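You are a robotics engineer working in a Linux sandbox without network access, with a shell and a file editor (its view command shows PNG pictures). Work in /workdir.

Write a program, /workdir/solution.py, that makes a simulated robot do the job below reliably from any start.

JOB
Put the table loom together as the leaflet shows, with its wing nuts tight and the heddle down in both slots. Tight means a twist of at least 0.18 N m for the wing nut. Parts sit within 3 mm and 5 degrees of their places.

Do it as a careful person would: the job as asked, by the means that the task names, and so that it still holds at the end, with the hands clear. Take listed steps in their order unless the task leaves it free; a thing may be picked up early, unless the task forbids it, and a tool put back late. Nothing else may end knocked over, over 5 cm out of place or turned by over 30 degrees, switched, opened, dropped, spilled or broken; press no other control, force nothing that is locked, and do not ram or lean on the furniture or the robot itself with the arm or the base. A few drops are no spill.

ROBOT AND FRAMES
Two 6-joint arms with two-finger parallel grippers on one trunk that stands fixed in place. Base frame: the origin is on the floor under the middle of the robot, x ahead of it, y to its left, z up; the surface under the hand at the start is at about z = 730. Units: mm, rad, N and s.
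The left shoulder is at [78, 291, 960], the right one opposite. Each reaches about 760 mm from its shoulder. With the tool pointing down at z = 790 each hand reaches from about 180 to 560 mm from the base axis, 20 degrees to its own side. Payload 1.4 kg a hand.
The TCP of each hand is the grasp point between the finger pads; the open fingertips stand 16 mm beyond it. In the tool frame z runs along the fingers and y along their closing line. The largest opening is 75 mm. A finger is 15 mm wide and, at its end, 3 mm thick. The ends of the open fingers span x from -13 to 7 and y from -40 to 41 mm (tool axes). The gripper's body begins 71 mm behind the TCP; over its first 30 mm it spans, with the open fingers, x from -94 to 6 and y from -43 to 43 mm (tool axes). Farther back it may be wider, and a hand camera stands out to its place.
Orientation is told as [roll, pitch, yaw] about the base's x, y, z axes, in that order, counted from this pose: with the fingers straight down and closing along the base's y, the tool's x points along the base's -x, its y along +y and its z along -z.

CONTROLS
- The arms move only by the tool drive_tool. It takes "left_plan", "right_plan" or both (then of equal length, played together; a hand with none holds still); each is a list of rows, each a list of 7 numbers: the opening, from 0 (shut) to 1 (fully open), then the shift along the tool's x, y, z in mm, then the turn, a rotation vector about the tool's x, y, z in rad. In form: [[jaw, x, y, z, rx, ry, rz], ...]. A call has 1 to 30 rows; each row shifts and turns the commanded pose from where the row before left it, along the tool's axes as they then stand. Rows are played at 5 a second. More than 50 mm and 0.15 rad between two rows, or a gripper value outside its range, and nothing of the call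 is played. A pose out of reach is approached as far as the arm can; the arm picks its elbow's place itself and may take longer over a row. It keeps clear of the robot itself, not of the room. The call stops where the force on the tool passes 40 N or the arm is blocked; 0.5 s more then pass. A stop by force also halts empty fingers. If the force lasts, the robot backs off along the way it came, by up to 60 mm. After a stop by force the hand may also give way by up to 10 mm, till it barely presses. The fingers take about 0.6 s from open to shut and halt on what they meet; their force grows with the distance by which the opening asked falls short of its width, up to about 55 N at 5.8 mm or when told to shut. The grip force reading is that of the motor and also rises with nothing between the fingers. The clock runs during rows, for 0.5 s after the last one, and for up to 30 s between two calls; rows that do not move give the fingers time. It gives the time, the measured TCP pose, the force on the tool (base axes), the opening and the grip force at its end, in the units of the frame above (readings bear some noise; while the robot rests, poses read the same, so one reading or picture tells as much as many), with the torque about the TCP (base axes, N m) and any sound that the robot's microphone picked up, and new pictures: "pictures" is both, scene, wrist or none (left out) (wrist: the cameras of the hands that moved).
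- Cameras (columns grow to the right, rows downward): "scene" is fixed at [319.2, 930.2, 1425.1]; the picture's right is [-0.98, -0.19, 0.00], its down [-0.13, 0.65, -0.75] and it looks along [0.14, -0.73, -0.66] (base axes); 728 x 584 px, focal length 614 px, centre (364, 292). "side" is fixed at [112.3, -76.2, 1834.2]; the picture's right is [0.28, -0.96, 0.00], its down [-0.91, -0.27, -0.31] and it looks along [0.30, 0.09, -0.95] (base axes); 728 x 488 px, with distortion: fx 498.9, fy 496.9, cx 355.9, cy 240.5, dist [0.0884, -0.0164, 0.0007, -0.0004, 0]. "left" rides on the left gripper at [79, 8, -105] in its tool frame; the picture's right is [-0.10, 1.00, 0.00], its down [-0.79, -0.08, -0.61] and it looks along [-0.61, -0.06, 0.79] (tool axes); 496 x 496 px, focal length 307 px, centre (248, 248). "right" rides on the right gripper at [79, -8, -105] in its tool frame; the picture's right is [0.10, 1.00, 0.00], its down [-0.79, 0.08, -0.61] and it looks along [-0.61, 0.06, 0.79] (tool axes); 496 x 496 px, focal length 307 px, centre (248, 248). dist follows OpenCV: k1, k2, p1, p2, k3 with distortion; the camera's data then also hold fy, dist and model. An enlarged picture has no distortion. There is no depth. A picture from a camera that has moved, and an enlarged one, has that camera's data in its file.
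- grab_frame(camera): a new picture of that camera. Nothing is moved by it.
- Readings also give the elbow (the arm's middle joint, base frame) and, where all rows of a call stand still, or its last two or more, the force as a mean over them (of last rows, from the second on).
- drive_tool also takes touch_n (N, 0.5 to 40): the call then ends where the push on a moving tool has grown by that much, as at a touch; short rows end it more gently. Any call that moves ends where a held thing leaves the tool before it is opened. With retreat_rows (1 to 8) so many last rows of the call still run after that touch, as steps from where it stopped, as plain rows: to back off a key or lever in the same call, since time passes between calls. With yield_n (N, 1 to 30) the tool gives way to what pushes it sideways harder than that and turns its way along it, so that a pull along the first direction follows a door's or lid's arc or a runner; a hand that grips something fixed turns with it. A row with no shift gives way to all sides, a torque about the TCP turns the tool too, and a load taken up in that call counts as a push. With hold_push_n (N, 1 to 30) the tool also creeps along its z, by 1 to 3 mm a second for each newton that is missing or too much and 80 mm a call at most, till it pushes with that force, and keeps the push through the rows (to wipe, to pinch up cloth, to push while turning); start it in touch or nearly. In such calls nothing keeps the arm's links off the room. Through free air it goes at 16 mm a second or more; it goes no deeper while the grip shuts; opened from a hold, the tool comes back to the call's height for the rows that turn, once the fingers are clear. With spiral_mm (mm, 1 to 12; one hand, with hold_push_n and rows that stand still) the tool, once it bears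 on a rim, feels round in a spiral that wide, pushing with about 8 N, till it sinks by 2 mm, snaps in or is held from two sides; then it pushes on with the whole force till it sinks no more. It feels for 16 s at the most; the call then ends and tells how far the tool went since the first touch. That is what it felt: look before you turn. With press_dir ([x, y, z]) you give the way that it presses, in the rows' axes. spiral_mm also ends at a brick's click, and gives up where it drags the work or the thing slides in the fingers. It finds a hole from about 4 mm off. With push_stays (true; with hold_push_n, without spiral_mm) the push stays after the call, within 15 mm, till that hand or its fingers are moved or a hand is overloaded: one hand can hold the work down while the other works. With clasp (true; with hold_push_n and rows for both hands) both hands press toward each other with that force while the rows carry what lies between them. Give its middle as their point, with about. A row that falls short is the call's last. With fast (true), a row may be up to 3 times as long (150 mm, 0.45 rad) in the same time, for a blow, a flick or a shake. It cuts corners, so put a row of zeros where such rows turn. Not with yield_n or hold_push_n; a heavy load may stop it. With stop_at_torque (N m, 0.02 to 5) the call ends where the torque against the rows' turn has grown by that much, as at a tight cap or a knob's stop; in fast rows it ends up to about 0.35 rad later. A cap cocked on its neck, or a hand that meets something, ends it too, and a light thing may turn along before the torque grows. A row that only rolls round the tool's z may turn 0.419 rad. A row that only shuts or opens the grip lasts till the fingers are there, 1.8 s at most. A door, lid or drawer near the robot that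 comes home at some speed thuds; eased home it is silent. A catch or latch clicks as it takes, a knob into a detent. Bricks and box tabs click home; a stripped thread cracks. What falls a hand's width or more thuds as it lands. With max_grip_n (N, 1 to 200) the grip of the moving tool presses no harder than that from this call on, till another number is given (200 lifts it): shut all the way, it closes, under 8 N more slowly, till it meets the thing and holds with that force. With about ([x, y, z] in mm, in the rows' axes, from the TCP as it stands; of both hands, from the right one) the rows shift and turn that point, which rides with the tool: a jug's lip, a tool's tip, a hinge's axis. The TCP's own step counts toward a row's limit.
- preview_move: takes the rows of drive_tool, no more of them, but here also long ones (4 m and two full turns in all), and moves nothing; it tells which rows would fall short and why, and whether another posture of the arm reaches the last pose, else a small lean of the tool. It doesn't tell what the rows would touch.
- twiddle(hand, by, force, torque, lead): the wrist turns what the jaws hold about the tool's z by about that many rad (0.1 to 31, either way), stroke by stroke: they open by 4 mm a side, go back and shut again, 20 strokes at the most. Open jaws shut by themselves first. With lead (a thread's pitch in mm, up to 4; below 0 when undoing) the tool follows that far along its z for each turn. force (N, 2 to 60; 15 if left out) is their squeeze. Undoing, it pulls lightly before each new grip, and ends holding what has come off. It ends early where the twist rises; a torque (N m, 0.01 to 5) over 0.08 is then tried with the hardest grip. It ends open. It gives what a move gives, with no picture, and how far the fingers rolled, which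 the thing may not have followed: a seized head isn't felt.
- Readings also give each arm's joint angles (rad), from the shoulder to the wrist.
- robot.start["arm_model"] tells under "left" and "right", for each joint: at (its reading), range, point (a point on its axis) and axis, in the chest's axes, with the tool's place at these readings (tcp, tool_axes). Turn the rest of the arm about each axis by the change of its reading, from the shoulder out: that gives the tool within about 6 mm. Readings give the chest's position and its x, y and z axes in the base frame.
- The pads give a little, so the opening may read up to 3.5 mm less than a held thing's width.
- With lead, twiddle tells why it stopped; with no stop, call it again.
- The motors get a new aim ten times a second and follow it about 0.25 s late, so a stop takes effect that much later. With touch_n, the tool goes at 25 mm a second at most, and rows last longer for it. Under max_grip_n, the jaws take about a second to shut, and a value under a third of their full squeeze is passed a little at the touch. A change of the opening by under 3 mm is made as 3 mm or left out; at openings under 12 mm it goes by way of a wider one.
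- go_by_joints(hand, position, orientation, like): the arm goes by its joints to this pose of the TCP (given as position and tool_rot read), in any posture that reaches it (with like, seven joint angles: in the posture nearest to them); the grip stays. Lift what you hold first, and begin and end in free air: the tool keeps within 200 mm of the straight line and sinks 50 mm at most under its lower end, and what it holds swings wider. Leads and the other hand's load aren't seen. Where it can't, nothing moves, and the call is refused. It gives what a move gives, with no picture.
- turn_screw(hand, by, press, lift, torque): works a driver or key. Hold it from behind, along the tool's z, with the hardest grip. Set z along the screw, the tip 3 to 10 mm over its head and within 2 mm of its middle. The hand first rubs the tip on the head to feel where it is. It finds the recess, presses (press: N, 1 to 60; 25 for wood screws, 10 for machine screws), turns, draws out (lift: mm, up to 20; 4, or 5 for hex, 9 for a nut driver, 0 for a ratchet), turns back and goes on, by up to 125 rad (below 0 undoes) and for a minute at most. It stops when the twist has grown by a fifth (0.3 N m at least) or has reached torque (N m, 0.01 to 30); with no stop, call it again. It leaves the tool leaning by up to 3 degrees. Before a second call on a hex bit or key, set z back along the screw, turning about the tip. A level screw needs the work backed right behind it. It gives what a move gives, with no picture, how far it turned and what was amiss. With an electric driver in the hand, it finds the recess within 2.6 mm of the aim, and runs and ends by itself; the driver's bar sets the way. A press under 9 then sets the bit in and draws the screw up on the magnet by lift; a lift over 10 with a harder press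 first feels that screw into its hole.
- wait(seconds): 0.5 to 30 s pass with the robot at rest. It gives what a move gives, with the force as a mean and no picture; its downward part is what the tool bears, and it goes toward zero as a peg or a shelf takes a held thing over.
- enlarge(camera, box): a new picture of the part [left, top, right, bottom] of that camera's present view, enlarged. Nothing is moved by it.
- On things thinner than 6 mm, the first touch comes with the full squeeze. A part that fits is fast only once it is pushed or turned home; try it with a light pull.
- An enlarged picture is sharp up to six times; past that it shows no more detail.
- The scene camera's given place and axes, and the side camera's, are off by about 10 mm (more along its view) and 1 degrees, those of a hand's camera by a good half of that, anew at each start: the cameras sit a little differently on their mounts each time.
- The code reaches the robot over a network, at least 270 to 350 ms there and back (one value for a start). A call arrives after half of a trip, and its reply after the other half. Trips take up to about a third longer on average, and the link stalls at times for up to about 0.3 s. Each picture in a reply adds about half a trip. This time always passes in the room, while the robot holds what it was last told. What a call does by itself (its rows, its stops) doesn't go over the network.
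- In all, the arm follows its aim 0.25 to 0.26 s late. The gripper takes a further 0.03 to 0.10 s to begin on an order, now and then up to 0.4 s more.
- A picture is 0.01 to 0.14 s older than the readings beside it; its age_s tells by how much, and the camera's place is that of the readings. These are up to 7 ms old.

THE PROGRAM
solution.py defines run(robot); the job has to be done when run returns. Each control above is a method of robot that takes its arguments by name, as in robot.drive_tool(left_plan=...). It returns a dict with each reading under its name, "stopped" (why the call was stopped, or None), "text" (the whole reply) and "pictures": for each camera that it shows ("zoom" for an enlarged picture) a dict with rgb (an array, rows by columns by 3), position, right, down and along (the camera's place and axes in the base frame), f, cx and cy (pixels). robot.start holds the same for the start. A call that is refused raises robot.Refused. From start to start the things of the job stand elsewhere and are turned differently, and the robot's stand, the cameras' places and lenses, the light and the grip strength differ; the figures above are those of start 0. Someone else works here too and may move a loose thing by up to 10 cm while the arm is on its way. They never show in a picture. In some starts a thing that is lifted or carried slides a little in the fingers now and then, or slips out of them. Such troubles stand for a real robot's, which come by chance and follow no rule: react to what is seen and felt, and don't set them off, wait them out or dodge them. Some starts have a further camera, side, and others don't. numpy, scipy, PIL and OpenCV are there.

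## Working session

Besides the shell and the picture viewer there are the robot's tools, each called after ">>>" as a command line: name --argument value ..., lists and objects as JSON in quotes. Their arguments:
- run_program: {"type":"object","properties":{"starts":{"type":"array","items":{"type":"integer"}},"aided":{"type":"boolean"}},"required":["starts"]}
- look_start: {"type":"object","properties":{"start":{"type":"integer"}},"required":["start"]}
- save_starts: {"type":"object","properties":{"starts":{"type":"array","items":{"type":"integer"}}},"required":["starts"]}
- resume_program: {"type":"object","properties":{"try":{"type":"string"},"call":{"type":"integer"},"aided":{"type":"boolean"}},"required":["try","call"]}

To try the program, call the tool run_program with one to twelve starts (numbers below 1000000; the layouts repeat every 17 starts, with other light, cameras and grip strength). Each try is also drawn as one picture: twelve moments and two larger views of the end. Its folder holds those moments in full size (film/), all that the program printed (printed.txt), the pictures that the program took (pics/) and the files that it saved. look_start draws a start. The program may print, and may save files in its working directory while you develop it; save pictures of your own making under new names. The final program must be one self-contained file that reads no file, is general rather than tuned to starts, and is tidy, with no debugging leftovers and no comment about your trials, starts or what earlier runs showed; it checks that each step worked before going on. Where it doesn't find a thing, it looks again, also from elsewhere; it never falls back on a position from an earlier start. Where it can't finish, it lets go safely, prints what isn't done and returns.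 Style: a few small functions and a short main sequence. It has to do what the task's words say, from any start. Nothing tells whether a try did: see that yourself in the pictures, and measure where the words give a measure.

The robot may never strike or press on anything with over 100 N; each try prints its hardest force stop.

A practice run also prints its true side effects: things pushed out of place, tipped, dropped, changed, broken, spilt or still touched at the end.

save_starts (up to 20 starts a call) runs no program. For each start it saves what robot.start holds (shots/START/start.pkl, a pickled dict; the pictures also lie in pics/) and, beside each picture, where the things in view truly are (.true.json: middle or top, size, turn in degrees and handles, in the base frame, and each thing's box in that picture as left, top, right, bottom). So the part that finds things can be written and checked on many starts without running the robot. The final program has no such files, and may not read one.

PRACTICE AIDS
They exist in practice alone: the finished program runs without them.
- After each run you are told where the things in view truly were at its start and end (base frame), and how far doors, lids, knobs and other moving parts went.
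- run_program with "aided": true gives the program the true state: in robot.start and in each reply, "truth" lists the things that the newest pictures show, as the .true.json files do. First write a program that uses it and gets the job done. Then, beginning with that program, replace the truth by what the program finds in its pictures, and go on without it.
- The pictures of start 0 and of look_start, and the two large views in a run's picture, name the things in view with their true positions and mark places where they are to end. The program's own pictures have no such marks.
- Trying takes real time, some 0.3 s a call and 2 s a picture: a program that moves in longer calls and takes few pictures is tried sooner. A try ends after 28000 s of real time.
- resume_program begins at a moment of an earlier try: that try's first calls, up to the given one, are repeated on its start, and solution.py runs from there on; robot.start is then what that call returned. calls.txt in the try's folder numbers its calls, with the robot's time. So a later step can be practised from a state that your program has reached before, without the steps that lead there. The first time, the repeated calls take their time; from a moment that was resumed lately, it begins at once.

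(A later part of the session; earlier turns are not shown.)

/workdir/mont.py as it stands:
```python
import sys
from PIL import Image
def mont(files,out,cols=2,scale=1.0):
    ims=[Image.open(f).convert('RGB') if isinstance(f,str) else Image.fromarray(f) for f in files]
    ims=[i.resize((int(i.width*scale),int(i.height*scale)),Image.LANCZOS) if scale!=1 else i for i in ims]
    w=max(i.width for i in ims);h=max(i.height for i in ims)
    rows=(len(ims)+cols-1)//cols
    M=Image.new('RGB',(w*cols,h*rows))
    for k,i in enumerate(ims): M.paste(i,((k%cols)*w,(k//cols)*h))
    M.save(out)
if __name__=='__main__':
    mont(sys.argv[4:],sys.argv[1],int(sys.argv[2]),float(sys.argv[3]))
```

```bash
cd /workdir && cat src/c_vision.py src/g_find.py src/f_calib.py; cat build.sh dev/mk.sh dev/sub.py dev/sh.py dev/rec.py; ls dev runs | head -150
```

```text
# ---------------------------------------------------------------- fitting outlines

COLOURS = {  # mean and spread of redness, yellowness and brightness
    "table": ((0, 0, -0.2), (0.02, 0.025, 0.25)),
    "black": ((-0.01, -0.025, -1.3), (0.025, 0.03, 0.27)),
    "floor": ((0.02, 0.18, -0.7), (0.025, 0.06, 0.3)),
    "pale": ((0.12, 0.23, -0.1), (0.03, 0.05, 0.28)),
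    "wood": ((0.23, 0.36, -0.35), (0.035, 0.05, 0.28)),
    "red": ((0.44, 0.3, -0.55), (0.055, 0.07, 0.3)),
    "brown": ((0.23, 0.15, -1.05), (0.055, 0.055, 0.27)),
    "brass": ((0.21, 0.67, -0.5), (0.05, 0.16, 0.3)),
    "teal": ((-0.45, -0.06, -0.65), (0.11, 0.04, 0.3)),
}


class View:
    """A picture from a hand camera, with the joint angles and finger gap it was taken at."""

    def __init__(self, arm, picture):
        self.arm, self.q, self.gap = arm, arm.q, arm.gap
        self.rgb, self.f = picture["rgb"], picture["f"]
        self.centre = np.array([picture["cx"], picture["cy"]]) - 0.5
        self.size = np.array(self.rgb.shape[1::-1])
        image = np.log(cv2.GaussianBlur(self.rgb.astype(np.float32), (0, 0), 0.9) + 150)
        image += 2 * (image - image.mean(2, keepdims=True))  # colour counts for more than shade
        gx, gy = (cv2.Sobel(image, cv2.CV_32F, dx, 1 - dx, scale=0.125) for dx in (1, 0))
        self.tensor = np.dstack([(gx * gx).mean(2), (gy * gy).mean(2), (gx * gy).mean(2)])
        self.shares = None
        SNAPS[0] += 1; self.n = SNAPS[0]  #dbg
        self.update()

    def update(self):
        self.tool = self.arm.pose(self.q)
        self.pose = self.tool @ self.arm.mount()

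    def project(self, points):
        c = apply(inv(self.pose), points)
        return c[..., :2] / np.maximum(c[..., 2:], 1e-3) * self.f + self.centre

    def ridges(self, blur):
        """The picture's edges as blurred lines: per pixel, cosine and sine of twice their normal's angle."""
        xx, yy, xy = cv2.split(self.tensor)
        power, angle = cv2.cartToPolar(xx - yy, 2 * xy)
        step = np.dstack([np.cos(angle / 2), np.sin(angle / 2)])
        pixels = np.indices(power.shape, np.float32)[::-1].transpose(1, 2, 0)
        crest = power >= np.maximum(*(cv2.remap(power, pixels + s * step, None, cv2.INTER_LINEAR) for s in SIDES))
        lines = np.dstack([xx - yy, 2 * xy]) * (crest / (power + 0.013 ** 2))[..., None]
        return cv2.GaussianBlur(lines.astype(np.float32), (0, 0), blur) * blur * 2.5

    def tint(self):
        """Per pixel: redness, yellowness and brightness, as logarithms and against the table's white."""
        image = np.log(cv2.GaussianBlur(self.rgb.astype(np.float32), (0, 0), 0.8) + 10) - self.arm.white
        red, yellow, bright = image[..., 0] - image[..., 1], image[..., 1] - image[..., 2], image.max(2)
        red = np.where(self.rgb[..., 0] > 245, np.maximum(red, np.minimum(0.55 * yellow, 0.15)), red)  # overexposed
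        return np.dstack([red, yellow, bright - np.percentile(bright, 90)]).astype(np.float32)

    def share(self, colours):
        """Per pixel: the chance that it has one of these colours."""
        if self.shares is None:
            tint = self.tint()
            odds = {name: (1 + (((tint - np.float32(mean)) / np.float32(sd)) ** 2).sum(2) / 8) ** -6 / np.prod(sd)
                    for name, (mean, sd) in COLOURS.items()}
            total = sum(odds.values())
            self.shares = {name: np.uint8(255 * o / total) for name, o in odds.items()}
            self.shares["edge"] = cv2.dilate(np.uint8(255 * (self.tensor[..., :2].sum(2) > 0.02 ** 2)), np.ones((5, 5)))
        return sum(self.shares[name] for name in colours.split()) / np.float32(255)

    def clear(self):
        """A coarse mask of the pixels that the gripper does not hide."""
        u = (np.stack(np.meshgrid(*[np.arange(64)] * 2), 2).reshape(-1, 2) + 0.5) * self.size / 64
        mount = self.arm.mount()
        far = apply(mount, np.c_[(u - self.centre) / self.f, np.ones(len(u))] * 300)
        hidden = hand_shape(round(self.gap)).hides(mount[:3, 3], far, 2.0)
        return cv2.resize(np.float32(~hidden).reshape(64, 64), self.size)


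def outline(view, shape, T, others, rim_only=False):
    """Indices and weights of a shape's edge points that the view shows."""
    eye = apply(inv(T), view.pose[:3, 3])
    a, b = (((eye - shape.points) * n).sum(1) > 0 for n in (shape.left, shape.right))
    u = view.project(apply(T, shape.points))
    shown = (a != b) | (a & shape.sharp & (not rim_only))
    i = np.flatnonzero(shown & (u > 3).all(1) & (u < view.size - 4).all(1))
    i = i[~shape.hides(eye, shape.points[i])]
    for other, X, margin in others:
        i = i[~other.hides(apply(inv(X), view.pose[:3, 3]), apply(inv(X) @ T, shape.points[i]), margin)]
    return i, (shape.weight * np.where(a != b, 1.0, 0.5))[i]


def linearise(view, shape, T, i, pivot):
    """Pixels and outward normals of edge points, and how they move with a twist about the pivot."""
    p = apply(T, shape.points[i])
    u = view.project(p)
    along = view.project(p + 0.1 * shape.along[i] @ T[:3, :3].T) - u
    out = view.project(p + 0.1 * (shape.left + shape.right)[i] @ T[:3, :3].T) - u
    n = along[:, ::-1] * (-1, 1) / (norm(along)[:, None] + 1e-12)
    n[(n * out).sum(1) < 0] *= -1
    local, steps = apply(inv(pivot), p), np.diag([1e-2] * 3 + [1e-4] * 3)
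    return u, n, np.array([(view.project(apply(pivot @ twist(e), local)) - u) / e.sum() for e in steps])


def scan(image, u, n, s):
    return cv2.remap(image, (u[:, None] + s[:, None] * n[:, None]).astype(np.float32), None,
                     cv2.INTER_CUBIC, borderMode=cv2.BORDER_REPLICATE)


def find_edges(view, u, n, reach):
    """Offset and strength of the best edge across each point."""
    s = np.arange(-int(2.5 * reach) - 2, int(2.5 * reach) + 3)
    xx, yy, xy = scan(view.tensor, u, n, s).transpose(2, 0, 1)
    power = xx * n[:, :1] ** 2 + yy * n[:, 1:] ** 2 + 2 * xy * n[:, :1] * n[:, 1:]
    g, across = np.sqrt(np.maximum([power, xx + yy - power], 0))
    a, b, c = g[:, :-2], g[:, 1:-1], g[:, 2:]
    offset = s[1:-1] + 0.5 * (a - c) / np.minimum(a - 2 * b + c, -1e-6)
    strength = np.maximum(b - across[:, 1:-1], 0) * ((b >= a) & (b > c))
    w = strength ** 2 / (strength ** 2 + 0.011 ** 2)
    best = np.arange(len(u)), (w * np.sqrt(strength) / (1 + (offset / reach) ** 2)).argmax(1)
    return np.where(w[best] > 0, offset[best], 0), w[best]


def find_border(share, u, n, reach):
    """Offset and strength of the place where a colour ends, going outward across each point."""
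    width = max(2, int(reach / 3))
    s = np.arange(-int(2 * reach) - width, int(2 * reach) + width + 1)
    total = scan(share, u, n, s).cumsum(1)
    fall = (2 * total[:, width:-width] - total[:, :-2 * width] - total[:, 2 * width:]) / width
    offset = s[width:-width] + 0.5
    best = (fall / (1 + (offset / (2 * reach)) ** 2)).argmax(1)
    return offset[best], np.clip(fall[np.arange(len(u)), best], 0, 1)


def fit(views, shape, start, spread, pivot=None, others=(), reaches=(4, 3, 2, 1.5, 1.2, 1), colour=None, guess=None):
    """Moves a shape onto its edges, or onto the border of its colour, in the views.

    spread says how far it may shift and turn about the pivot. Gives the pose, the share of
    the outline that was found, and the information matrix.
    """
    pivot, T = start if pivot is None else pivot, start if guess is None else guess
    for step, reach in enumerate(reaches):
        if step % 3 == 0:
            shown = [outline(v, shape, T, [*others, *hand_of(v, shape)], colour is not None) for v in views]
        H = np.diag(np.asarray(spread, float) ** -2)
        pull, found, total = -H @ untwist(inv(pivot) @ T @ inv(start) @ pivot), 0, 10
        for view, (i, weight) in zip(views, shown):
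            if len(i):
                u, n, J = linearise(view, shape, T, i, pivot)
                J = (J * n).sum(2).T
                offset, w = find_border(view.share(colour), u, n, reach) if colour else find_edges(view, u, n, reach)
                w = w * weight / (1 + (offset / reach) ** 2) ** 2
                H, pull = H + (J.T * w) @ J / reach ** 2, pull + (J.T * w) @ offset / reach ** 2
                found, total = found + w.sum(), total + weight.sum()
        T = pivot @ twist(np.linalg.solve(H, pull)) @ inv(pivot) @ T
    return T, found / total, H


def agreement(views, shape, T, moves, pivot, others, blur):
    """How much of a shape's outline lies on edges after each of these small twists about the pivot."""
    total = np.zeros(len(moves))
    for view in views:
        i, weight = outline(view, shape, T, [*others, *hand_of(view, shape)])
        if len(i):
            u, n, J = linearise(view, shape, T, i, pivot)
            lines = cv2.remap(view.ridges(blur), np.float32(u + np.tensordot(moves, J, 1)), None, cv2.INTER_LINEAR)
            total += np.maximum(lines[..., 0] * (n[:, 0] ** 2 - n[:, 1] ** 2) + lines[..., 1] * 2 * n[:, 0] * n[:, 1], 0) @ weight
    return total


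def search(views, shape, start, spread, span, pivot=None, others=()):
    """Like fit, but first tries a grid of moves within the span. Gives the pose, its quality and a score."""
    pivot, steps = start if pivot is None else pivot, np.repeat((1, 1.3 / shape.radius), 3)
    moves = np.array(list(product(*(np.arange(-n, n + 1) for n in np.rint(span / steps))))) * steps
    scores = agreement(views, shape, start, moves, pivot, others, 2.0) - norm(moves / spread) ** 2 / 2
    fits = []
    for _ in range(5):
        best = moves[scores.argmax()]
        scores[norm((moves - best)[:, :3]) < 2.9] = -np.inf
        T, quality, _ = fit(views, shape, start, spread, pivot, others, (3, 2.5, 2, 2, 1.5, 1.5),
                            guess=pivot @ twist(best) @ inv(pivot) @ start)
        odds = norm(untwist(inv(pivot) @ T @ inv(start) @ pivot) / spread) ** 2 / 2
        fits.append((T, quality, agreement(views, shape, T, np.zeros((1, 6)), pivot, others, 1.0)[0] - odds))
    return max(fits, key=lambda r: r[2])


# ---------------------------------------------------------------- finding parts

LOOKS = {  # main colours, further colours at the rim, and the heights between which the body lies
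    "bed top": ("pale", "", 18, 20), "loom": ("pale wood red brown", "", 18, 20),
    "shuttle": ("red teal", "brown", 6, 16), "riser": ("black", "", 2, 14),
    "rail": ("wood", "pale", 6, 18), "beam": ("red", "brown", 6, 16), "nut": ("brass", "wood", 2, 14),
    "block": ("brown", "red", 8, 34), "heddle": ("wood", "", 56, 68),
}
COUNTS = {"shuttle": 1, "riser": 4, "rail": 2, "beam": 2, "nut": 4, "block": 2, "heddle": 1}
CELL = 2.5
LYING = (6, 6, 0.1, 0.001, 0.001, 0.25)


def table_grid(centre, half):
    axes = [np.arange(c - h, c + h, CELL) for c, h in zip(centre, half)]
    return np.stack(np.meshgrid(*axes, [0.0], indexing="ij"), 3)[:, :, 0]


GRID = table_grid((510, 80), (370, 640))


def overhead(views, colours, grid, z):
    """How much of these colours the views show at a level, as if seen from straight above."""
    total, weights, points = 0, 0.01, grid + (0, 0, z)
    for view in views:
        u, ray = np.float32(view.project(points)), points - view.pose[:3, 3]
        steep = (ray[..., 2] ** 2 / (ray * ray).sum(2)) ** 3
        weight = cv2.remap(view.clear(), u, None, cv2.INTER_LINEAR) * steep
        total, weights = total + weight * cv2.remap(view.share(colours), u, None, cv2.INTER_LINEAR), weights + weight
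    return np.float32(total / weights)


def silhouette(things, grid, margin):
    """The cells of a grid that the things cover from above, grown by a margin."""
    mask = np.zeros(grid.shape[:2], np.uint8)
    for shape, T, *_ in things:
        for solid in shape.solids:
            corners = np.int32((apply(T, solid) - grid[0, 0])[:, 1::-1] / CELL * 16)
            cv2.fillConvexPoly(mask, cv2.convexHull(corners), 1, shift=4)
    size = 2 * int(margin / CELL) + 1
    return np.float32(cv2.dilate(mask, cv2.getStructuringElement(cv2.MORPH_ELLIPSE, (size, size))))


def footprint(shape, yaw, margin):
    """A shape's silhouette as a filter kernel."""
    half = CELL * int((norm(shape.skin[:, :2]).max() + 20) / CELL)
    return silhouette([(shape, shift(yaw=yaw))], table_grid((1e-3, 1e-3), (half + 1e-3, half + 1e-3)), margin)


def candidates(kind, views, level, count):
    """The likeliest poses of a kind: its colour within its outline, and none around it."""
    (colours, _, low, high), shape = LOOKS[kind], SHAPES[kind]
    level += STAND * (kind == "heddle")
    own = sum(overhead(views, colours, GRID, level + z) for z in (low, high)) / 2
    on_table = level == TABLE and kind in COUNTS
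    around = overhead(views, "table", GRID, TABLE + high / 2) if on_table else 1 - own
    yaws = [0.0] if kind == "riser" else np.arange(0, PI, min(0.26, 7 / shape.radius))
    scores = []
    for yaw in yaws:
        inside, near, far = (footprint(shape, yaw, margin) for margin in (0, 5, 13))
        scores.append(cv2.filter2D(own, -1, inside / inside.sum(), borderType=cv2.BORDER_CONSTANT)
                      * cv2.filter2D(around, -1, (far - near) / (far - near).sum(), borderType=cv2.BORDER_CONSTANT))
    score, turn, found = np.max(scores, 0), np.argmax(scores, 0), []
    while len(found) < count and score.max() > 0.08:
        at = np.unravel_index(score.argmax(), score.shape)
        found.append((shift(*GRID[at][:2], level, yaws[turn[at]]), score[at]))
        local = np.abs(apply(inv(found[-1][0]), GRID)[..., :2])
        score[(local < np.abs(shape.skin[:, :2]).max(0) + 12).all(2)] = 0
    return found


def best_views(views, kind, T, count):
    def worth(view):
        ray = T[:3, 3] - view.pose[:3, 3]
        return outline(view, SHAPES[kind], T, ())[1].sum() * ray[2] ** 2 / norm(ray) ** 3
    return sorted(views, key=worth, reverse=True)[:count]


def match(kind, views, T, others=()):
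    """Fits a lying part that is roughly at T. Gives the pose and how well colour and edges agree."""
    shape, colours, results = SHAPES[kind], " ".join(LOOKS[kind][:2]), []
    for yaw in np.arange(4) * PI / 4 if kind in ("nut", "block") else [0]:
        X = T @ shift(yaw=yaw)
        if kind == "heddle":
            X, agree, _ = fit(views, shape, X, LYING[:5] + (0.05,), others=others, reaches=(8, 6, 4, 3, 2, 2))
        else:
            X, agree, _ = fit(views, shape, X, LYING, others=others, reaches=(8, 6, 4, 3, 3, 2), colour=colours)
        results.append((agree, X))
    agree, X = max(results, key=lambda r: r[0])
    X, quality, _ = fit(views, shape, X, LYING, others=others, reaches=(3, 2, 2))
    return X, np.sqrt(agree * quality)


def find(views, wanted, free, level):
    """The wanted numbers of parts that lie at a level, on free cells of the grid. The surest come first."""
    scored, found = [], []
    for kind, count in wanted.items():
        for T, score in candidates(kind, views, level, count + 4) if count else []:
            X, quality = match(kind, best_views(views, kind, T, 3), T)
            scored.append((quality ** 0.7 * score ** 0.3, kind, X))
    for quality, kind, X in sorted(scored, key=lambda r: -r[0]):
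        cells = silhouette([(SHAPES[kind], X)], GRID, 0)
        if quality > 0.2 and (cells * free).sum() > 0.75 * cells.sum():
            if sum(k == kind for k, _ in found) < wanted[kind]:
                found.append((kind, X))
                free = free * (1 - cells)
            note("found" if found[-1][1] is X else "spare", kind, X[:3, 3].round(), round(quality, 2))  #dbg
    return found


# ---------------------------------------------------------------- calibration

def white_of(views):
    """The camera's colour cast, from the commonest tint among the bright pixels."""
    pixels = np.log(np.vstack([v.rgb[:200:3, ::3].reshape(-1, 3) for v in views]) + 10.0)
    pixels = pixels[(pixels.min(1) > np.log(90)) & (pixels.max(1) < np.log(260))]
    pixels -= pixels.mean(1, keepdims=True)
    white = np.zeros(3)
    for radius in (0.16, 0.1, 0.06, 0.04):
        white = np.median(pixels[norm(pixels - white) < radius], axis=0)
    return white


def sight(view, T, H, noise):
    """A measured camera pose in the frame of the thing seen, and the matrix that weighs its error."""
    covariance = np.linalg.inv(H) + np.diag(np.repeat(noise, 3) ** 2)
    return view, inv(T) @ view.pose, np.linalg.cholesky(np.linalg.inv(covariance)).T


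def adjust(arms, bed, bed_sights, hand_sights):
    """Finds the arms' errors and the bed's pose that explain the sights best."""
    def residual(x):
        for arm, errors in zip(arms, x[3:].reshape(2, -1)):
            arm.errors = errors * Arm.SPREAD
        T = shift(x[0], x[1], TABLE, x[2] / 100)
        misses = [W @ untwist(inv(T @ C) @ v.arm.pose(v.q) @ v.arm.mount()) for v, C, W in bed_sights]
        misses += [W @ untwist(inv(C) @ v.arm.mount()) for v, C, W in hand_sights]
        return np.concatenate([x[3:], *(m / (1 + m @ m / 16) ** 0.25 for m in misses)])

    start = np.concatenate([(*bed[:2, 3], 100 * yaw_of(bed)), *(a.errors / Arm.SPREAD for a in arms)])
    x = least_squares(residual, start, method="lm", max_nfev=300, xtol=1e-6, ftol=1e-4).x
    residual(x)
    return shift(x[0], x[1], TABLE, x[2] / 100)


def bed_sights(views, bed):
    spread, sights = [15] * 3 + [0.06] * 3, []
    for view in views:
        view.update()
        rough = fit([view], SHAPES["bed top"], bed, spread, view.pose, (), (30, 24, 18, 12, 8, 6, 4, 3), "pale")[0]
        T, quality, H = max((fit([view], SHAPES["bed"], X, spread, view.pose, (), (4, 3, 2, 2, 1.5, 1.2, 1, 1))
                             for X in (rough, bed)), key=lambda r: r[1])
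        QS.append(quality)  #dbg
        if quality > 0.55:
            sights.append(sight(view, T, H, (0.7, 0.002)))
    return sights


def hand_sight(view):
    hand, spread = hand_shape(round(view.gap)), [3, 3, 5, 0.007, 0.007, 0.007]
    T = fit([view], hand, view.tool, spread, view.pose, (), (20, 16, 12, 8, 5, 3), "black floor")[0]
    T, quality, H = fit([view], hand, T, spread, view.pose)
    return quality, sight(view, T, H, (0.3, 0.003))


def facing(views, bed):
    """The bed's pose, turned so that its red mark and its brass pins are where they belong."""
    def marks(T):
        spots = [("red", (0, -100), 20), ("brass", (66, -39), 28), ("brass", (-66, -39), 28)]
        return sum(overhead(views, colour, apply(T, table_grid(at, (10, 10))), z).sum() for colour, at, z in spots)
    return max(bed, bed @ shift(yaw=PI), key=marks)


#!/bin/bash
# build.sh main_file : sources + a main
cd /workdir; cat src/[a-y]_*.py "$@" > solution.py
#!/bin/bash
# mk.sh RUN CALL : build a solution that resumes from a saved bench
cd /workdir
cat > tmp/resume_main.py <<EOF
def run(robot):
    robot = Logged(robot, $2)
    bench = restore(robot, '/workdir/runs/$1/bench$2.pkl')
    for arm in bench.arms: arm.read(robot.start); arm.anchor()
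    for attempt in range(${3:-2}):
        try:
            if attempt: bench.explore(attempt)
            assemble(bench)
            break
        except Trouble as trouble:
            note("TROUBLE", trouble, "call", robot.n, robot.all())
            release(bench)
    for arm in bench.arms:
        with suppress(Trouble):
            bench.park(arm)
    report(bench)
    robot.grab_frame(camera="scene"); note("END", robot.all())
EOF
./build.sh dev/save.py tmp/resume_main.py
def sub(path,*pairs):
    s=open(path).read()
    for a,b in zip(pairs[::2],pairs[1::2]):
        assert s.count(a)==1,(path,a,s.count(a))
        s=s.replace(a,b)
    open(path,'w').write(s)
# sh.py run pattern [k] : list show numbers before matching stroke lines
import sys,re
L=open(f'/workdir/runs/{sys.argv[1]}/notes.txt').read().split('\n'); last=None
for i,l in enumerate(L):
    if l.startswith('  show'): last=int(l.split()[1])
    elif re.search(sys.argv[2],l): print(i+1,f'[s{last}]',l[:int(sys.argv[3]) if len(sys.argv)>3 else 190])
import pickle,sys
f=open(f'/workdir/runs/{sys.argv[1]}/records.pkl','rb'); lo,hi=(int(sys.argv[3]),int(sys.argv[4])) if len(sys.argv)>4 else (0,1e9)
while True:
    try: r=pickle.load(f)
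    except EOFError: break
    if r['tag']!='locate' and lo<=r['call']<=hi: print(r['tag'],r['call'],'s',r['shown'],r['force'],[(t['name'].split()[-1],[int(v) for v in t['centre']],t['yaw'],t.get('tilt')) for t in r['truth'] if sys.argv[2] in t['name'] or 'bed' in t['name']])
dev:
b1.py
b10.py
b11.py
b12.py
b2.py
b3.py
b4.py
b5.py
b6.py
b7.py
b8.py
b9.py
bm.py
bn.py
c1.py
c2.py
g1.py
g2.py
g3.py
g4.py
g5.py
g6.py
g7.py
geo.py
h1.py
h10.py
h11.py
h12.py
h2.py
h3.py
h4.py
h5.py
h6.py
h7.py
h8.py
h9.py
hd1.py
hd2.py
hd3.py
hd4.py
hd5.py
hp1.py
hs1.py
k1.py
k2.py
k3.py
k4.py
k5.py
k6.py
k7.py
kin0.py
layouts.py
lib.py
lint.py
m1.py
m10.py
m2.py
m3.py
m4.py
m5.py
m6.py
m7.py
m8.py
m9.py
mk.sh
mock.py
mv1.py
p1.py
p2.py
pics.py
q1.py
r1.py
r2.py
r3.py
r4.py
rec.py
s1.py
s2.py
save.py
sh.py
srch.py
sub.py
t1.py
t2.py
t3.py
t4.py
t5.py
vis0.py
z1.py
z2.py

runs:
002_start0
004_start0
005_start10
005_start15
005_start7
006_start15
007_start1
007_start2
007_start3
008_start1
008_start3
009_start13
010_start0
010_start1
010_start10
010_start11
010_start13
010_start14
010_start16
010_start2
010_start5
010_start6
010_start8
010_start9
011_start0
011_start13
011_start7
012_start13
013_start7
014_start7
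015_start7
016_start7
017_start7
018_start7
019_start7
020_start7
021_start0
022_start0
023_start0
024_start0
025_start0
026_start0
026_start13
026_start7
027_start7
028_start0
029_start0
030_start0
030_start10
030_start13
030_start2
030_start6
030_start7
032_start10
033_start0
034_start1
034_start11
```

```bash
cd /workdir && ls runs | tail -12; for s in 1709 1711 1713 1714 1716; do echo == $s; python dev/sh.py 040_start$s "TROUBLE|PLAN|TIGHTEN|TOW|RAKE" 130; done
```

```text
039_start1702
039_start1703
039_start1704
039_start1705
039_start1706
039_start1707
039_start1708
040_start1709
040_start1711
040_start1713
040_start1714
040_start1716
== 1709
24 [sNone] TOW (105, 85) [-20.   0.   0.] left [1.5707963267948966, 0] 0.3 call 52
33 [s1] TOW (-105, 85) [-20.24   0.46   0.  ] left [1.5707963267948966, 0.2] 0.3 call 65
42 [s2] PLAN shuttle right [636. -32.] [ 340. -260.  730.] 2.25 1.36 call 78 t 1523.96
47 [s4] TROUBLE the shuttle is not where it should be call 86 bed[439, 116, 770] 107/0; riser[387, -123, 737] -178/0; riser[723, -122, 737
65 [s4] PLAN shuttle right [637. -31.] [ 320. -260.  730.] 2.47 1.62 call 121 t 1601.76
78 [s7] PLAN shuttle left [ 317. -260.] [471. 130. 750.] 0.9 -0.41 call 137 t 1629.83
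97 [s12] PLAN riser right [ 418. -313.] [385. -11. 750.] 0.0 -1.5 call 159 t 1665.31
128 [s19] PLAN riser left [ 384. -121.] [487. 241. 750.] 0.0 -0.99 call 195 t 1722.56
154 [s26] PLAN riser right [ 459. -204.] [325. 193. 750.] 0.68 -0.77 call 227 t 1771.73
173 [s31] PLAN riser right [ 722. -123.] [340. -80. 730.] 1.32 -0.14 call 251 t 1819.21
186 [s34] PLAN riser left [345. -76.] [544.  42. 750.] 0.68 -0.75 call 271 t 1851.24
209 [s40] PLAN rail left [474. 442.] [405. 214. 764.] 0.0 -1.47 call 300 t 1899.58
233 [s46] PLAN rail left [473. 523.] [467.  17. 764.] 0.22 -1.04 call 322 t 1939.12
258 [s51] PLAN beam left [477. 333.] [354.  90. 782.] 0.0 -1.47 call 347 t 1985.0
282 [s57] PLAN beam left [551. 393.] [517. 138. 782.] 0.22 -1.23 call 369 t 2038.42
308 [s63] PLAN nut right [ 475. -101.] [385. -11. 804.] 0.0 -1.5 call 395 t 2113.4
323 [s67] TIGHTEN right 0 0.0 0.3 call 417
393 [s84] PLAN nut left [ 311. -135.] [485. 244. 804.] 0.22 -1.08 call 473 t 2369.08
415 [s90] TIGHTEN left 0 0.0 0.3 call 502
482 [s106] PLAN nut right [ 475. -347.] [324. 195. 804.] 0.68 -0.73 call 556 t 2565.97
497 [s110] TIGHTEN left 0 0.0 0.3 call 577
564 [s126] PLAN nut right [ 499. -194.] [548.  44. 804.] 0.9 -0.6 call 631 t 2734.91
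579 [s130] TIGHTEN left 0.2 0.2 0.18 call 652
690 [s151] PLAN block right [ 534. -133.] [466.  18. 782.] 0.45 -1.03 call 750 t 2993.11
717 [s158] PLAN block left [ 369. -175.] [407. 218. 782.] 0.68 -0.66 call 781 t 3049.81
740 [s164] PLAN heddle left [669. 201.] [438. 119. 760.] 2.47 1.34 call 809 t 3108.59
760 [s168] TROUBLE the heddle does not go on call 822 bed[438, 116, 770] 107/0; riser[489, 241, 757] 101/0; riser[550, 40, 757] 83/0; riser[3
795 [s169] PLAN heddle left [573. 312.] [433. 119. 760.] 0.0 -0.93 call 863 t 3197.82
802 [s170] TROUBLE the heddle is not where it should be call 868 bed[438, 116, 770] 107/0; riser[489, 241, 757] 101/0; riser[550, 40, 757] 83
827 [s170] PLAN heddle left [245. 450.] [433. 119. 760.] 0.0 -1.13 call 903 t 3245.19
833 [s171] TROUBLE the heddle is not where it should be call 907 bed[438, 116, 770] 107/0; riser[489, 241, 757] 101/0; riser[550, 40, 757] 83
== 1711
22 [sNone] PLAN shuttle right [ 643. -258.] [495. -19. 750.] 0.68 -0.75 call 53 t 1479.17
41 [s5] PLAN riser right [ 443. -293.] [ 362. -114.  750.] 0.0 -1.49 call 74 t 1518.03
64 [s11] PLAN riser right [ 362. -430.] [ 533. -125.  750.] 0.0 -1.12 call 99 t 1557.8
91 [s18] PLAN riser right [ 479. -217.] [376.  93. 750.] 0.0 -1.13 call 128 t 1604.7
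118 [s25] PLAN riser left [ 344. -229.] [545.  88. 750.] 0.9 -0.58 call 157 t 1651.29
207 [s48] TROUBLE the riser does not go on call 234 bed[453, -14, 770] 87/0; riser[375, 95, 757] 135/0; riser[362, -114, 757] 114/0; riser[5
228 [s49] PLAN riser left [ 348. -235.] [545.  85. 750.] 0.9 -0.46 call 277 t 1868.58
314 [s71] TROUBLE the riser does not go on call 351 bed[453, -14, 770] 87/0; riser[375, 95, 757] 135/0; riser[362, -114, 757] 114/0; riser[5
335 [s72] PLAN riser left [ 347. -240.] [545.  85. 750.] 0.9 -0.41 call 395 t 2068.56
361 [s79] PLAN rail left [411. 298.] [461.  83. 764.] 0.0 -1.48 call 426 t 2122.23
384 [s85] PLAN rail left [643. 315.] [ 449. -125.  764.] 0.9 -0.5 call 446 t 2157.77
415 [s93] PLAN beam left [475. 219.] [369. -16. 782.] 0.0 -1.46 call 476 t 2223.48
439 [s99] PLAN beam left [478. 154.] [400. 220. 730.] 0.0 -1.37 call 498 t 2287.31
452 [s102] PLAN beam right [400. 218.] [540. -24. 782.] 0.9 -0.47 call 514 t 2311.04
481 [s109] PLAN nut right [ 304. -306.] [ 362. -116.  804.] 0.0 -1.49 call 543 t 2389.57
496 [s113] TIGHTEN right 0 0.0 0.3 call 562
564 [s129] PLAN nut right [ 385. -279.] [ 533. -123.  804.] 0.0 -1.1 call 617 t 2603.89
583 [s134] TIGHTEN right 0.24 0.0 0.18 call 640
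651 [s150] PLAN nut right [ 394. -230.] [374.  93. 804.] 0.0 -1.13 call 694 t 2783.67
692 [s161] TIGHTEN left 0 0.0 0.3 call 735
781 [s180] PLAN nut right [ 515. -399.] [551.  81. 804.] 0.9 0.06 call 816 t 3018.75
796 [s184] TIGHTEN left 0.2 0.1 0.17 call 838
898 [s204] PLAN block right [ 451. -362.] [ 446. -121.  782.] 0.0 -1.48 call 928 t 3245.88
917 [s209] PLAN block right [ 606. -100.] [340. 180. 730.] 1.62 -0.06 call 954 t 3302.5
922 [s211] TROUBLE the block is not where it should be call 961 bed[451, -14, 770] 85/0; riser[375, 97, 757] 134/0; riser[358, -111, 757] 113
927 [s211] PLAN block right [ 605. -100.] [380. 200. 730.] 2.22 0.38 call 997 t 3368.35
949 [s217] PLAN block left [380. 205.] [460.  90. 782.] 0.0 -1.31 call 1026 t 3417.0
971 [s223] PLAN heddle right [662.  36.] [455. -17. 760.] 3.27 2.31 call 1054 t 3475.2
1012 [s232] TROUBLE the bed is not where it was call 1079 bed[451, -14, 770] 85/0; riser[375, 97, 757] 134/0; riser[358, -111, 757] 113/0; ris
== 1713
22 [sNone] PLAN riser left [376.  72.] [400. 460. 730.] 0.0 -2.39 call 52 t 1490.95
27 [s2] TROUBLE the riser is not where it should be call 59 bed[522, 100, 770] -93/0; riser[492, -408, 737] 33/0; riser[452, -360, 737] -8
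47 [s2] PLAN riser left [363. 154.] [400. 460. 730.] 0.0 -2.39 call 93 t 1566.47
63 [s6] PLAN nut left [375. -29.] [380. 520. 730.] 0.0 -2.36 call 119 t 1608.32
76 [s9] TOW (105, -85) [-40.   0.   0.] left [1.5707963267948966, 0.2] 0.3 call 140
85 [s10] TOW (-105, -85) [-40.    0.1   0. ] left [1.5707963267948966, 0] 0.3 call 154
94 [s11] TOW (-105, -85) [-33.34   6.4    0.  ] left [1.5707963267948966, 0] 0.3 call 167
103 [s12] TOW (105, -85) [-33.62   6.58   0.  ] left [1.5707963267948966, 0] 0.3 call 180
112 [s13] PLAN shuttle right [ 648. -223.] [ 380. -140.  730.] 1.8 0.07 call 193 t 1707.5
125 [s16] PLAN shuttle right [ 378. -139.] [422. 102. 750.] 0.45 -0.95 call 211 t 1731.63
144 [s21] PLAN riser right [ 495. -414.] [366.   3. 750.] 0.0 -1.5 call 229 t 1756.17
169 [s27] PLAN riser left [399. 460.] [379. 212. 750.] 0.0 -1.49 call 258 t 1804.54
192 [s33] PLAN riser right [ 455. -366.] [538. -10. 750.] 0.68 -0.82 call 285 t 1844.95
223 [s41] RAKE riser right 741.38 [ 0.75  0.07 -0.66] call 317
225 [s41] TROUBLE the arm was stopped on its way call 318 bed[455, 101, 770] -93/0; riser[364, 1, 757] 74/0; riser[535, -8, 757] -39/0; rise
228 [s42] TROUBLE the bed is not where it was call 353 bed[618, -23, 782] -94/7; riser[528, -122, 759] 74/7; riser[696, -134, 780] -41/7; ri
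231 [s43] TROUBLE the bed is not where it was call 389 bed[618, -23, 782] -94/7; riser[528, -122, 759] 74/7; riser[696, -134, 780] -41/7; ri
== 1714
24 [sNone] PLAN shuttle right [ 581. -226.] [423.  27. 750.] 0.22 -1.13 call 51 t 1469.62
64 [s11] PLAN riser right [ 313. -312.] [376. -77. 750.] 0.0 -1.49 call 84 t 1525.62
89 [s17] PLAN riser right [ 409. -361.] [546. -77. 750.] 0.0 -0.83 call 111 t 1568.78
172 [s38] TROUBLE the riser does not go on call 204 bed[470, 25, 770] -90/0; riser[561, -145, 737] -157/0; riser[527, -92, 762] 86/7; riser[
195 [s39] PLAN riser right [ 551. -144.] [545. -76. 750.] 0.45 -0.83 call 248 t 1870.09
222 [s46] PLAN riser right [ 367. -374.] [380. 133. 750.] 0.68 -0.82 call 276 t 1916.1
241 [s51] PLAN riser left [ 449. -158.] [546. 134. 750.] 0.9 -0.59 call 299 t 1951.96
269 [s57] PLAN rail left [494. 330.] [464. 132. 764.] 0.0 -1.48 call 333 t 2008.72
292 [s63] PLAN rail left [478. 387.] [463. -77. 764.] 1.2 -0.26 call 353 t 2043.63
311 [s68] PLAN beam left [498. 455.] [377.  26. 782.] 0.0 -1.46 call 372 t 2074.67
334 [s74] PLAN beam left [546. 247.] [546.  25. 782.] 0.9 -0.12 call 394 t 2119.34
343 [s76] TROUBLE the beam is not in the hand call 402 bed[470, 25, 770] -90/0; riser[556, -79, 757] 161/0; riser[386, 130, 757] -129/0; ris
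354 [s76] PLAN beam left [540. 251.] [545.  29. 782.] 0.82 1.29 call 439 t 2178.49
381 [s83] PLAN nut right [ 355. -246.] [375. -77. 804.] 0.0 -1.49 call 463 t 2240.46
400 [s88] TIGHTEN right 0 0.0 0.3 call 488
629 [s128] TIGHTEN right 0 0.0 0.3 call 709
887 [s168] TIGHTEN right 0 0.0 0.23 call 968
1321 [s209] TIGHTEN left 0.1 0.28 -0.24 call 1216
1487 [s221] TROUBLE the bed is not where it was call 1294 bed[332, -44, 770] -117/0; riser[360, -176, 757] 133/0; riser[305, 88, 757] -157/0; 
1517 [s221] TIGHTEN right 0.1 0.28 -0.14 call 1329
1674 [s234] TROUBLE the nut gets no nearer to its place call 1402 bed[318, -52, 770] -118/0; riser[344, -185, 757] 132/0; riser[294, 80, 757] 
== 1716
23 [sNone] PLAN shuttle right [ 534. -322.] [346.  27. 750.] 0.0 -1.44 call 53 t 1476.65
42 [s5] PLAN riser right [ 261. -411.] [450. -16. 750.] 0.0 -1.39 call 74 t 1517.78
72 [s12] PLAN riser right [538. -96.] [239. -23. 750.] 0.0 -1.14 call 108 t 1569.64
97 [s19] PLAN riser left [ 401. -132.] [446. 156. 750.] 0.45 -0.83 call 137 t 1614.89
120 [s25] PLAN riser right [ 203. -287.] [238. 148. 750.] 0.6 -0.81 call 165 t 1659.33
139 [s30] PLAN rail left [519. 422.] [447.  72. 764.] 0.0 -1.45 call 190 t 1698.0
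159 [s35] PLAN rail left [295. 335.] [ 320. -160.  730.] 0.3 -1.41 call 212 t 1743.79
172 [s38] PLAN rail right [ 324. -161.] [239.  62. 764.] 0.0 -0.98 call 228 t 1777.18
191 [s43] PLAN beam left [367. 284.] [339. 156. 782.] 0.0 -1.47 call 249 t 1815.42
214 [s49] PLAN beam left [351. 234.] [347. -18. 782.] 0.0 -1.46 call 271 t 1866.36
233 [s54] PLAN nut right [ 277. -301.] [240. -23. 804.] 0.0 -1.49 call 289 t 1899.87
248 [s58] TIGHTEN right 0.1 0.28 0.28 call 310
344 [s80] PLAN nut right [ 358. -319.] [447. -15. 804.] 0.0 -1.42 call 391 t 2247.98
363 [s85] TIGHTEN right 0.12 0.0 0.22 call 414
493 [s112] PLAN nut right [ 381. -367.] [233. 149. 804.] 0.0 -1.32 call 533 t 2592.28
525 [s121] TIGHTEN left 0.1 0.28 0.18 call 569
683 [s150] PLAN nut right [ 429. -218.] [445. 160. 804.] 0.9 -0.33 call 718 t 3021.96
698 [s154] TIGHTEN left 0 0.0 0.3 call 741
845 [s181] PLAN block right [ 220. -163.] [231.  78. 782.] 0.31 -0.62 call 875 t 3361.25
864 [s186] PLAN block left [611.  95.] [440.  80. 782.] 0.99 0.02 call 900 t 3405.43
869 [s188] TROUBLE the block is not where it should be call 910 bed[335, 72, 770] 0/0; riser[230, -13, 757] -1/0; riser[440, -14, 757] -116/0
873 [s188] PLAN block left [617.  98.] [439.  79. 782.] 0.9 -0.5 call 945 t 3467.83
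892 [s193] PLAN heddle left [534.  81.] [333.  73. 760.] 0.0 -1.13 call 970 t 3521.44
```

```bash
cd /workdir && sed -n 42,47p runs/040_start1709/notes.txt | cut -c1-400; echo; sed -n 917,922p runs/040_start1711/notes.txt | cut -c1-600; echo; sed -n 864,869p runs/040_start1716/notes.txt| cut -c1-600; echo; sed -n 334,343p runs/040_start1714/notes.txt| cut -c1-600; python mont.py tmp/m.png 3 1 runs/040_start1709/show_003.jpg runs/040_start1709/show_004.jpg runs/040_start1711/show_210.jpg runs/040_start1711/show_211.jpg runs/040_start1716/show_187.jpg runs/040_start1716/show_188.jpg
```

```text
PLAN shuttle right [636. -32.] [ 340. -260.  730.] 2.25 1.36 call 78 t 1523.96
inspect shuttle [7.75 5.92 1.36] 2.61 0.31 0
  show 3
inspect shuttle [-2.77  4.02 -1.4 ] -3.58 0.09 0
  show 4
TROUBLE the shuttle is not where it should be call 86 bed[439, 116, 770] 107/0; riser[387, -123, 737] -178/0; riser[723, -122, 737] -105/0; riser[422, -313, 737] -93/0; riser[463, -203, 737] 38/0; rail[476, 440, 746] -86/0; rail[474, 520, 746] -78/0; beam[479, 332, 741] 0/0; beam[553, 391, 741] 0/0; block[372, -177, 751] 13/0; block[536, -133, 751] -5/0; heddle[673, 199, 772] -74/0; shuttle[639, -

PLAN block right [ 606. -100.] [340. 180. 730.] 1.62 -0.06 call 954 t 3302.5
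inspect block [ 0.04 -1.61 -4.41] 1.33 0.71 0.68
  show 210
inspect block [-2.06 -0.54 -1.42] -5.28 0.01 0.01
  show 211
TROUBLE the block is not where it should be call 961 bed[451, -14, 770] 85/0; riser[375, 97, 757] 134/0; riser[358, -111, 757] 113/0; riser[545, 83, 757] 100/0; riser[527, -126, 757] -76/0; rail[459, 90, 780] -95/0; rail[442, -119, 780] -95/0; beam[536, -21, 793] 85/0; beam[367, -8, 793] -95/0; block[604, -97, 751] 5/0; block[443, -119, 803] 85/0; heddle[659, 39, 772] -94/0; shuttle[489, -17, 759] -95/0; nut[358, -112, 807] -37/0; nut[375, 97, 807] 98/0; nut[527, -126, 807] 35/0

PLAN block left [611.  95.] [440.  80. 782.] 0.99 0.02 call 900 t 3405.43
inspect block [ 9.25 -5.77  0.34] -0.7 0.68 0.6
  show 187
inspect block [0. 0. 0.] -0.0 0.0 0.0
  show 188
TROUBLE the block is not where it should be call 910 bed[335, 72, 770] 0/0; riser[230, -13, 757] -1/0; riser[440, -14, 757] -116/0; riser[231, 158, 757] 10/0; riser[441, 156, 757] -107/0; rail[230, 72, 780] 180/0; rail[440, 71, 780] 180/0; beam[334, -13, 793] 0/0; beam[336, 156, 793] 0/0; block[617, 89, 751] -144/0; block[230, 72, 803] 180/0; heddle[534, 73, 772] -96/0; shuttle[335, 33, 759] 0/0; nut[440, 156, 807] -9/0; nut[439, -14, 807] 64/0; nut[230, 157, 807] 92/0

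PLAN beam left [546. 247.] [546.  25. 782.] 0.9 -0.12 call 394 t 2119.34
inspect beam [ 2.76  3.47 -1.05] 0.4 0.91 0
  show 75
inspect beam [-0.96 -2.65  0.5 ] -0.29 0.79 0
  show 76
at grasp [-0.21 -0.76 -1.23] [ 1.01  1.27 -1.7 ] F [0.7, -0.2, 3.3]
gripped 25.2 26.0
HALT stopped in row 7 (left hand): the held thing left the tool; the commanded pose is now the measured one []
lifted 0.0
TROUBLE the beam is not in the hand call 402 bed[470, 25, 770] -90/0; riser[556, -79, 757] 161/0; riser[386, 130, 757] -129/0; riser[385, -80, 757] -39/0; riser[555, 130, 757] 159/0; rail[469, 130, 780] -90/0; rail[470, -80, 780] -90/0; beam[385, 25, 793] 90/0; beam[553, 246, 741] -6/0; block[394, -441, 751] -163/0; block[449, -248, 751] -132/0; heddle[653, 46, 772] -83/0; shuttle[431, 24, 759] -90/0; nut[321, 43, 739] -155/0; nut[717, -155, 739] -51/0; nut[365, -248, 739] -93/0
```

View /workdir/tmp/m.png

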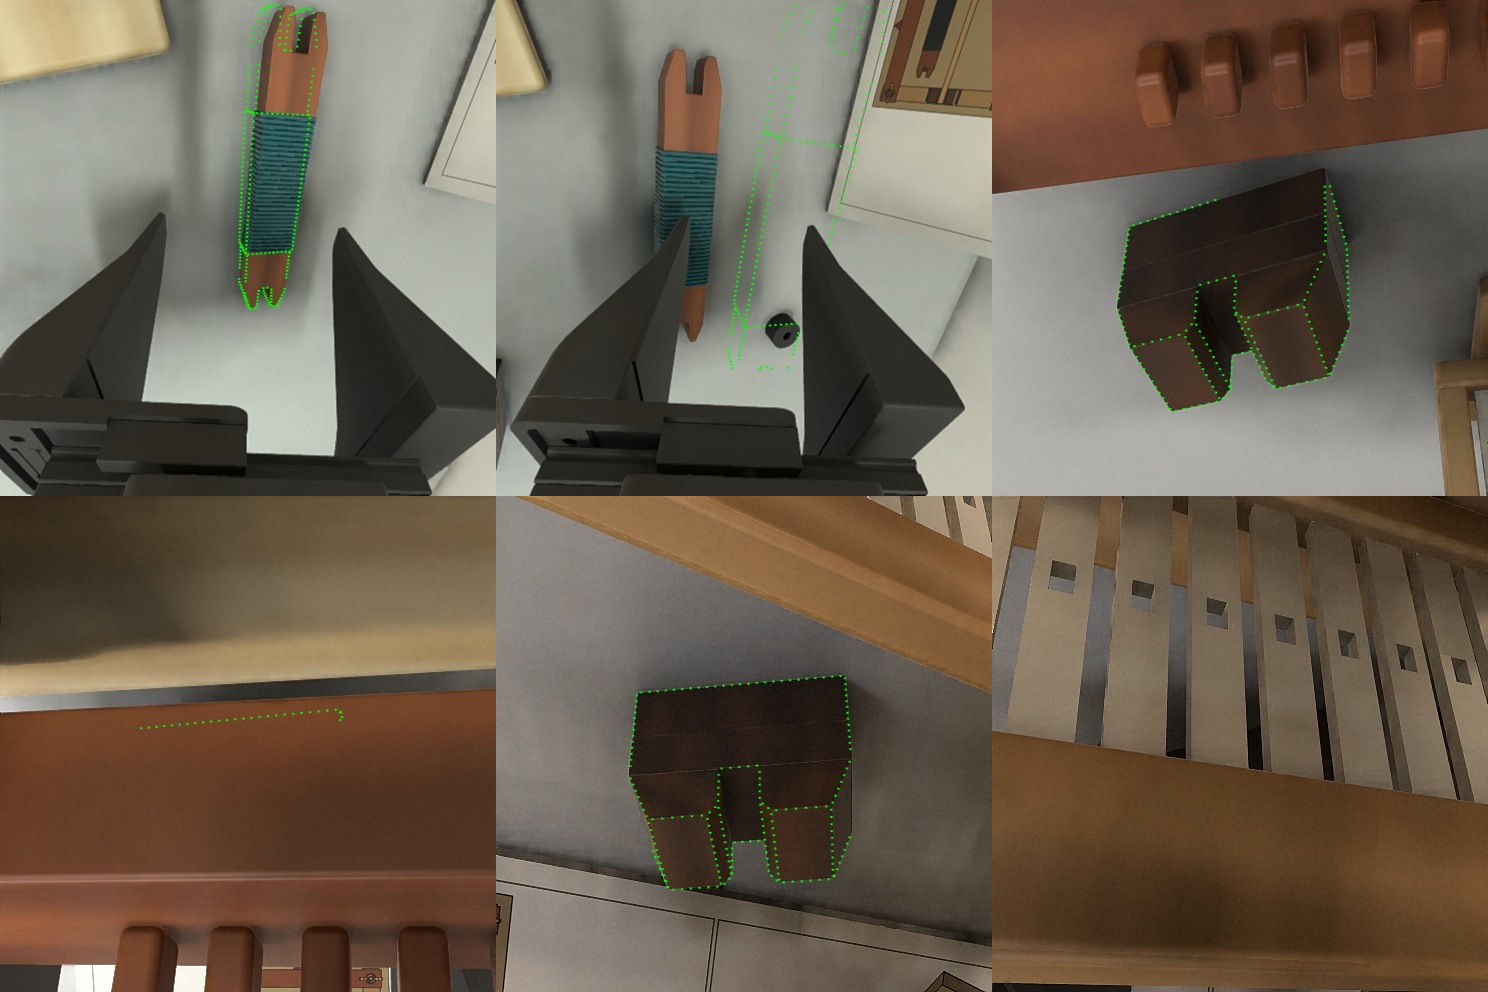

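```bash
cd /workdir && grep -n -A22 "^#8[0-6] \|^#79 " runs/040_start1709/replies.txt | grep -v "left_\|chest\|elbow" | cut -c1-260 | head -70; python dev/rec.py 040_start1709 shuttle 78 130; python dev/rec.py 040_start1709 heddle 78 130
```

```text
1154-clock: 225.5
1163-right_position: [197.6, -427.8, 997.8]
1164-right_tool_rot: [0.005, 0.0, -0.601]
1165-right_force: [0.5, 0.1, 0.5]
1166-right_wrist_torque: [-0.02, 0.01, -0.01]
1167-right_finger_gap: 75.0
1168-right_gripper_force: 0.0
1169-right_joint angles: [-0.724, -0.152, 0.0, 1.895, 1.398, 1.566, -0.124]
1171-left joints allow a turn about the tool's z of: [2.094, -2.269]
1175-clock: 226.5
1185-right_position: [197.6, -427.8, 997.8]
1186-right_tool_rot: [0.005, 0.0, -0.601]
1187-right_force: [0.3, 0.5, 0.6]
1188-right_mean force: [0.4, -0.26, 0.13]
1189-right_wrist_torque: [-0.04, -0.04, -0.01]
1190-right_finger_gap: 75.0
1191-right_gripper_force: 0.0
1192-right_joint angles: [-0.724, -0.152, 0.0, 1.895, 1.398, 1.566, -0.124]
1194-left joints allow a turn about the tool's z of: [2.094, -2.269]
1197:#81 drive_tool [('right_plan', 30)]
1198-clock: 233.4
1207-right_position: [534.9, -287.7, 963.3]
1208-right_tool_rot: [0.252, -0.066, -1.148]
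1209-right_force: [-7.8, 0.1, -3.2]
1210-right_wrist_torque: [-0.02, -0.01, 0.06]
1211-right_finger_gap: 75.0
1212-right_gripper_force: 0.0
1213-right_joint angles: [-0.077, 0.667, 0.0, 1.019, 1.203, 1.508, 1.07]
1215-right joints allow a turn about the tool's z of: [0.873, -3.142]
1218:#82 drive_tool [('right_plan', 23)]
1219-clock: 238.8
1228-right_position: [629.9, -29.5, 816.2]
1229-right_tool_rot: [0.342, 0.196, -1.45]
1230-right_force: [-15.7, -6.3, -1.3]
1231-right_wrist_torque: [-0.03, -0.05, 0.0]
1232-right_finger_gap: 75.0
1233-right_gripper_force: 0.0
1234-right_joint angles: [0.349, 1.354, 0.0, 0.405, 1.004, 1.47, 1.854]
1236-right joints allow a turn about the tool's z of: [0.175, 0.0]
1239:#84 drive_tool [('right_plan', 14)]
1240-clock: 243.7
1249-right_position: [634.3, -26.8, 792.3]
1250-right_tool_rot: [0.388, 0.199, -1.398]
1251-right_force: [4.0, 1.3, 0.2]
1252-right_wrist_torque: [-0.02, 0.04, 0.0]
1253-right_finger_gap: 51.0
1254-right_gripper_force: 0.0
1255-right_joint angles: [0.347, 1.337, 0.0, 0.552, 0.836, 1.457, 1.808]
1257-right joints allow a turn about the tool's z of: [0.175, -0.175]
1260:#85 drive_tool [('right_plan', 16)]
1261-clock: 247.7
1270-right_position: [626.3, -24.4, 740.5]
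1271-right_tool_rot: [0.318, 0.188, -1.412]
1272-right_force: [-0.4, -0.3, -3.7]
1273-right_wrist_torque: [-0.05, 0.1, 0.0]
1274-right_finger_gap: 51.0
1275-right_gripper_force: 0.0
1276-right_joint angles: [0.354, 1.587, 0.0, 0.22, 0.983, 1.456, 1.817]
1278-right joints allow a turn about the tool's z of: [0.175, 0.0]
1281-#87 drive_tool [('right_plan', 30)]
1282-clock: 255.6
inspect 83 s 2 [-15.7, -6.3, -1.3] [('bed', [439, 116, 770], 107.0, 0), ('shuttle', [638, -32, 739], 91.0, 0)]
inspect 86 s 3 [-0.4, -0.3, -3.7] [('bed', [439, 116, 770], 107.0, 0), ('shuttle', [639, -31, 739], 91.0, 0)]
inspect 123 s 4 [10.5, 3.6, -1.5] [('bed', [439, 116, 770], 107.0, 0), ('shuttle', [639, -31, 739], 91.0, 0)]
inspect 126 s 5 [1.9, 1.0, 1.2] [('bed', [439, 116, 770], 107.0, 0), ('shuttle', [639, -31, 739], 91.0, 0)]
inspect 83 s 2 [-15.7, -6.3, -1.3] [('bed', [439, 116, 770], 107.0, 0), ('block', [372, -177, 751], 13.0, 0), ('block', [536, -133, 751], -5.0, 0), ('heddle', [673, 199, 772], -74.0, 0)]
inspect 86 s 3 [-0.4, -0.3, -3.7] [('bed', [439, 116, 770], 107.0, 0), ('block', [372, -177, 751], 13.0, 0), ('block', [536, -133, 751], -5.0, 0), ('heddle', [673, 199, 772], -74.0, 0)]
inspect 123 s 4 [10.5, 3.6, -1.5] [('bed', [439, 116, 770], 107.0, 0), ('block', [372, -177, 751], 13.0, 0), ('block', [536, -133, 751], -5.0, 0), ('heddle', [673, 199, 772], -74.0, 0)]
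inspect 126 s 5 [1.9, 1.0, 1.2] [('bed', [439, 116, 770], 107.0, 0), ('block', [372, -177, 751], 13.0, 0), ('block', [536, -133, 751], -5.0, 0), ('heddle', [673, 199, 772], -74.0, 0)]
```

```bash
cd /workdir && ls runs/040_start1709/pics | sed -n 25,50p | tr '\n' ' '; sed -n 1260,1280p runs/040_start1709/replies.txt | cut -c1-300; sed -n 83,90p runs/040_start1709/calls.txt | cut -c1-250
```

```text
031_right.json 031_right.png 034_right.json 034_right.png 036_right.json 036_right.png 039_right.json 039_right.png 042_right.json 042_right.png 044_right.json 044_right.png 047_right.json 047_right.png 050_right.json 050_right.png 052_right.json 052_right.png 059_left.json 059_left.png 062_left.json 062_left.png 064_left.json 064_left.png 067_left.json 067_left.png #85 drive_tool [('right_plan', 16)]
clock: 247.7
left_position: [202.5, 423.5, 999.6]
left_tool_rot: [-0.012, 0.028, 0.649]
left_force: [1.1, 0.9, 1.5]
left_wrist_torque: [-0.01, 0.01, 0.02]
left_finger_gap: 75.0
left_gripper_force: 0.1
left_joint angles: [-0.709, -0.122, 0.0, 1.868, 1.424, 1.56, -0.058]
left_elbow: [51.1, 292.0, 1222.0]
right_position: [626.3, -24.4, 740.5]
right_tool_rot: [0.318, 0.188, -1.412]
right_force: [-0.4, -0.3, -3.7]
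right_wrist_torque: [-0.05, 0.1, 0.0]
right_finger_gap: 51.0
right_gripper_force: 0.0
right_joint angles: [0.354, 1.587, 0.0, 0.22, 0.983, 1.456, 1.817]
right_elbow: [326.1, -200.9, 955.9]
right joints allow a turn about the tool's z of: [0.175, 0.0]
chest position: [-0.0, -0.1, 960.1]
chest axes: [[1.0, 0.0, 0.0], [0.0, 1.0, 0.0], [0.0, 0.0, 1.0]]
83 239.1 s grab_frame
84 243.7 s drive_tool
85 247.7 s drive_tool
86 248.0 s grab_frame
87 255.6 s drive_tool
88 261.8 s drive_tool
89 263.5 s drive_tool
90 265.1 s drive_tool
```

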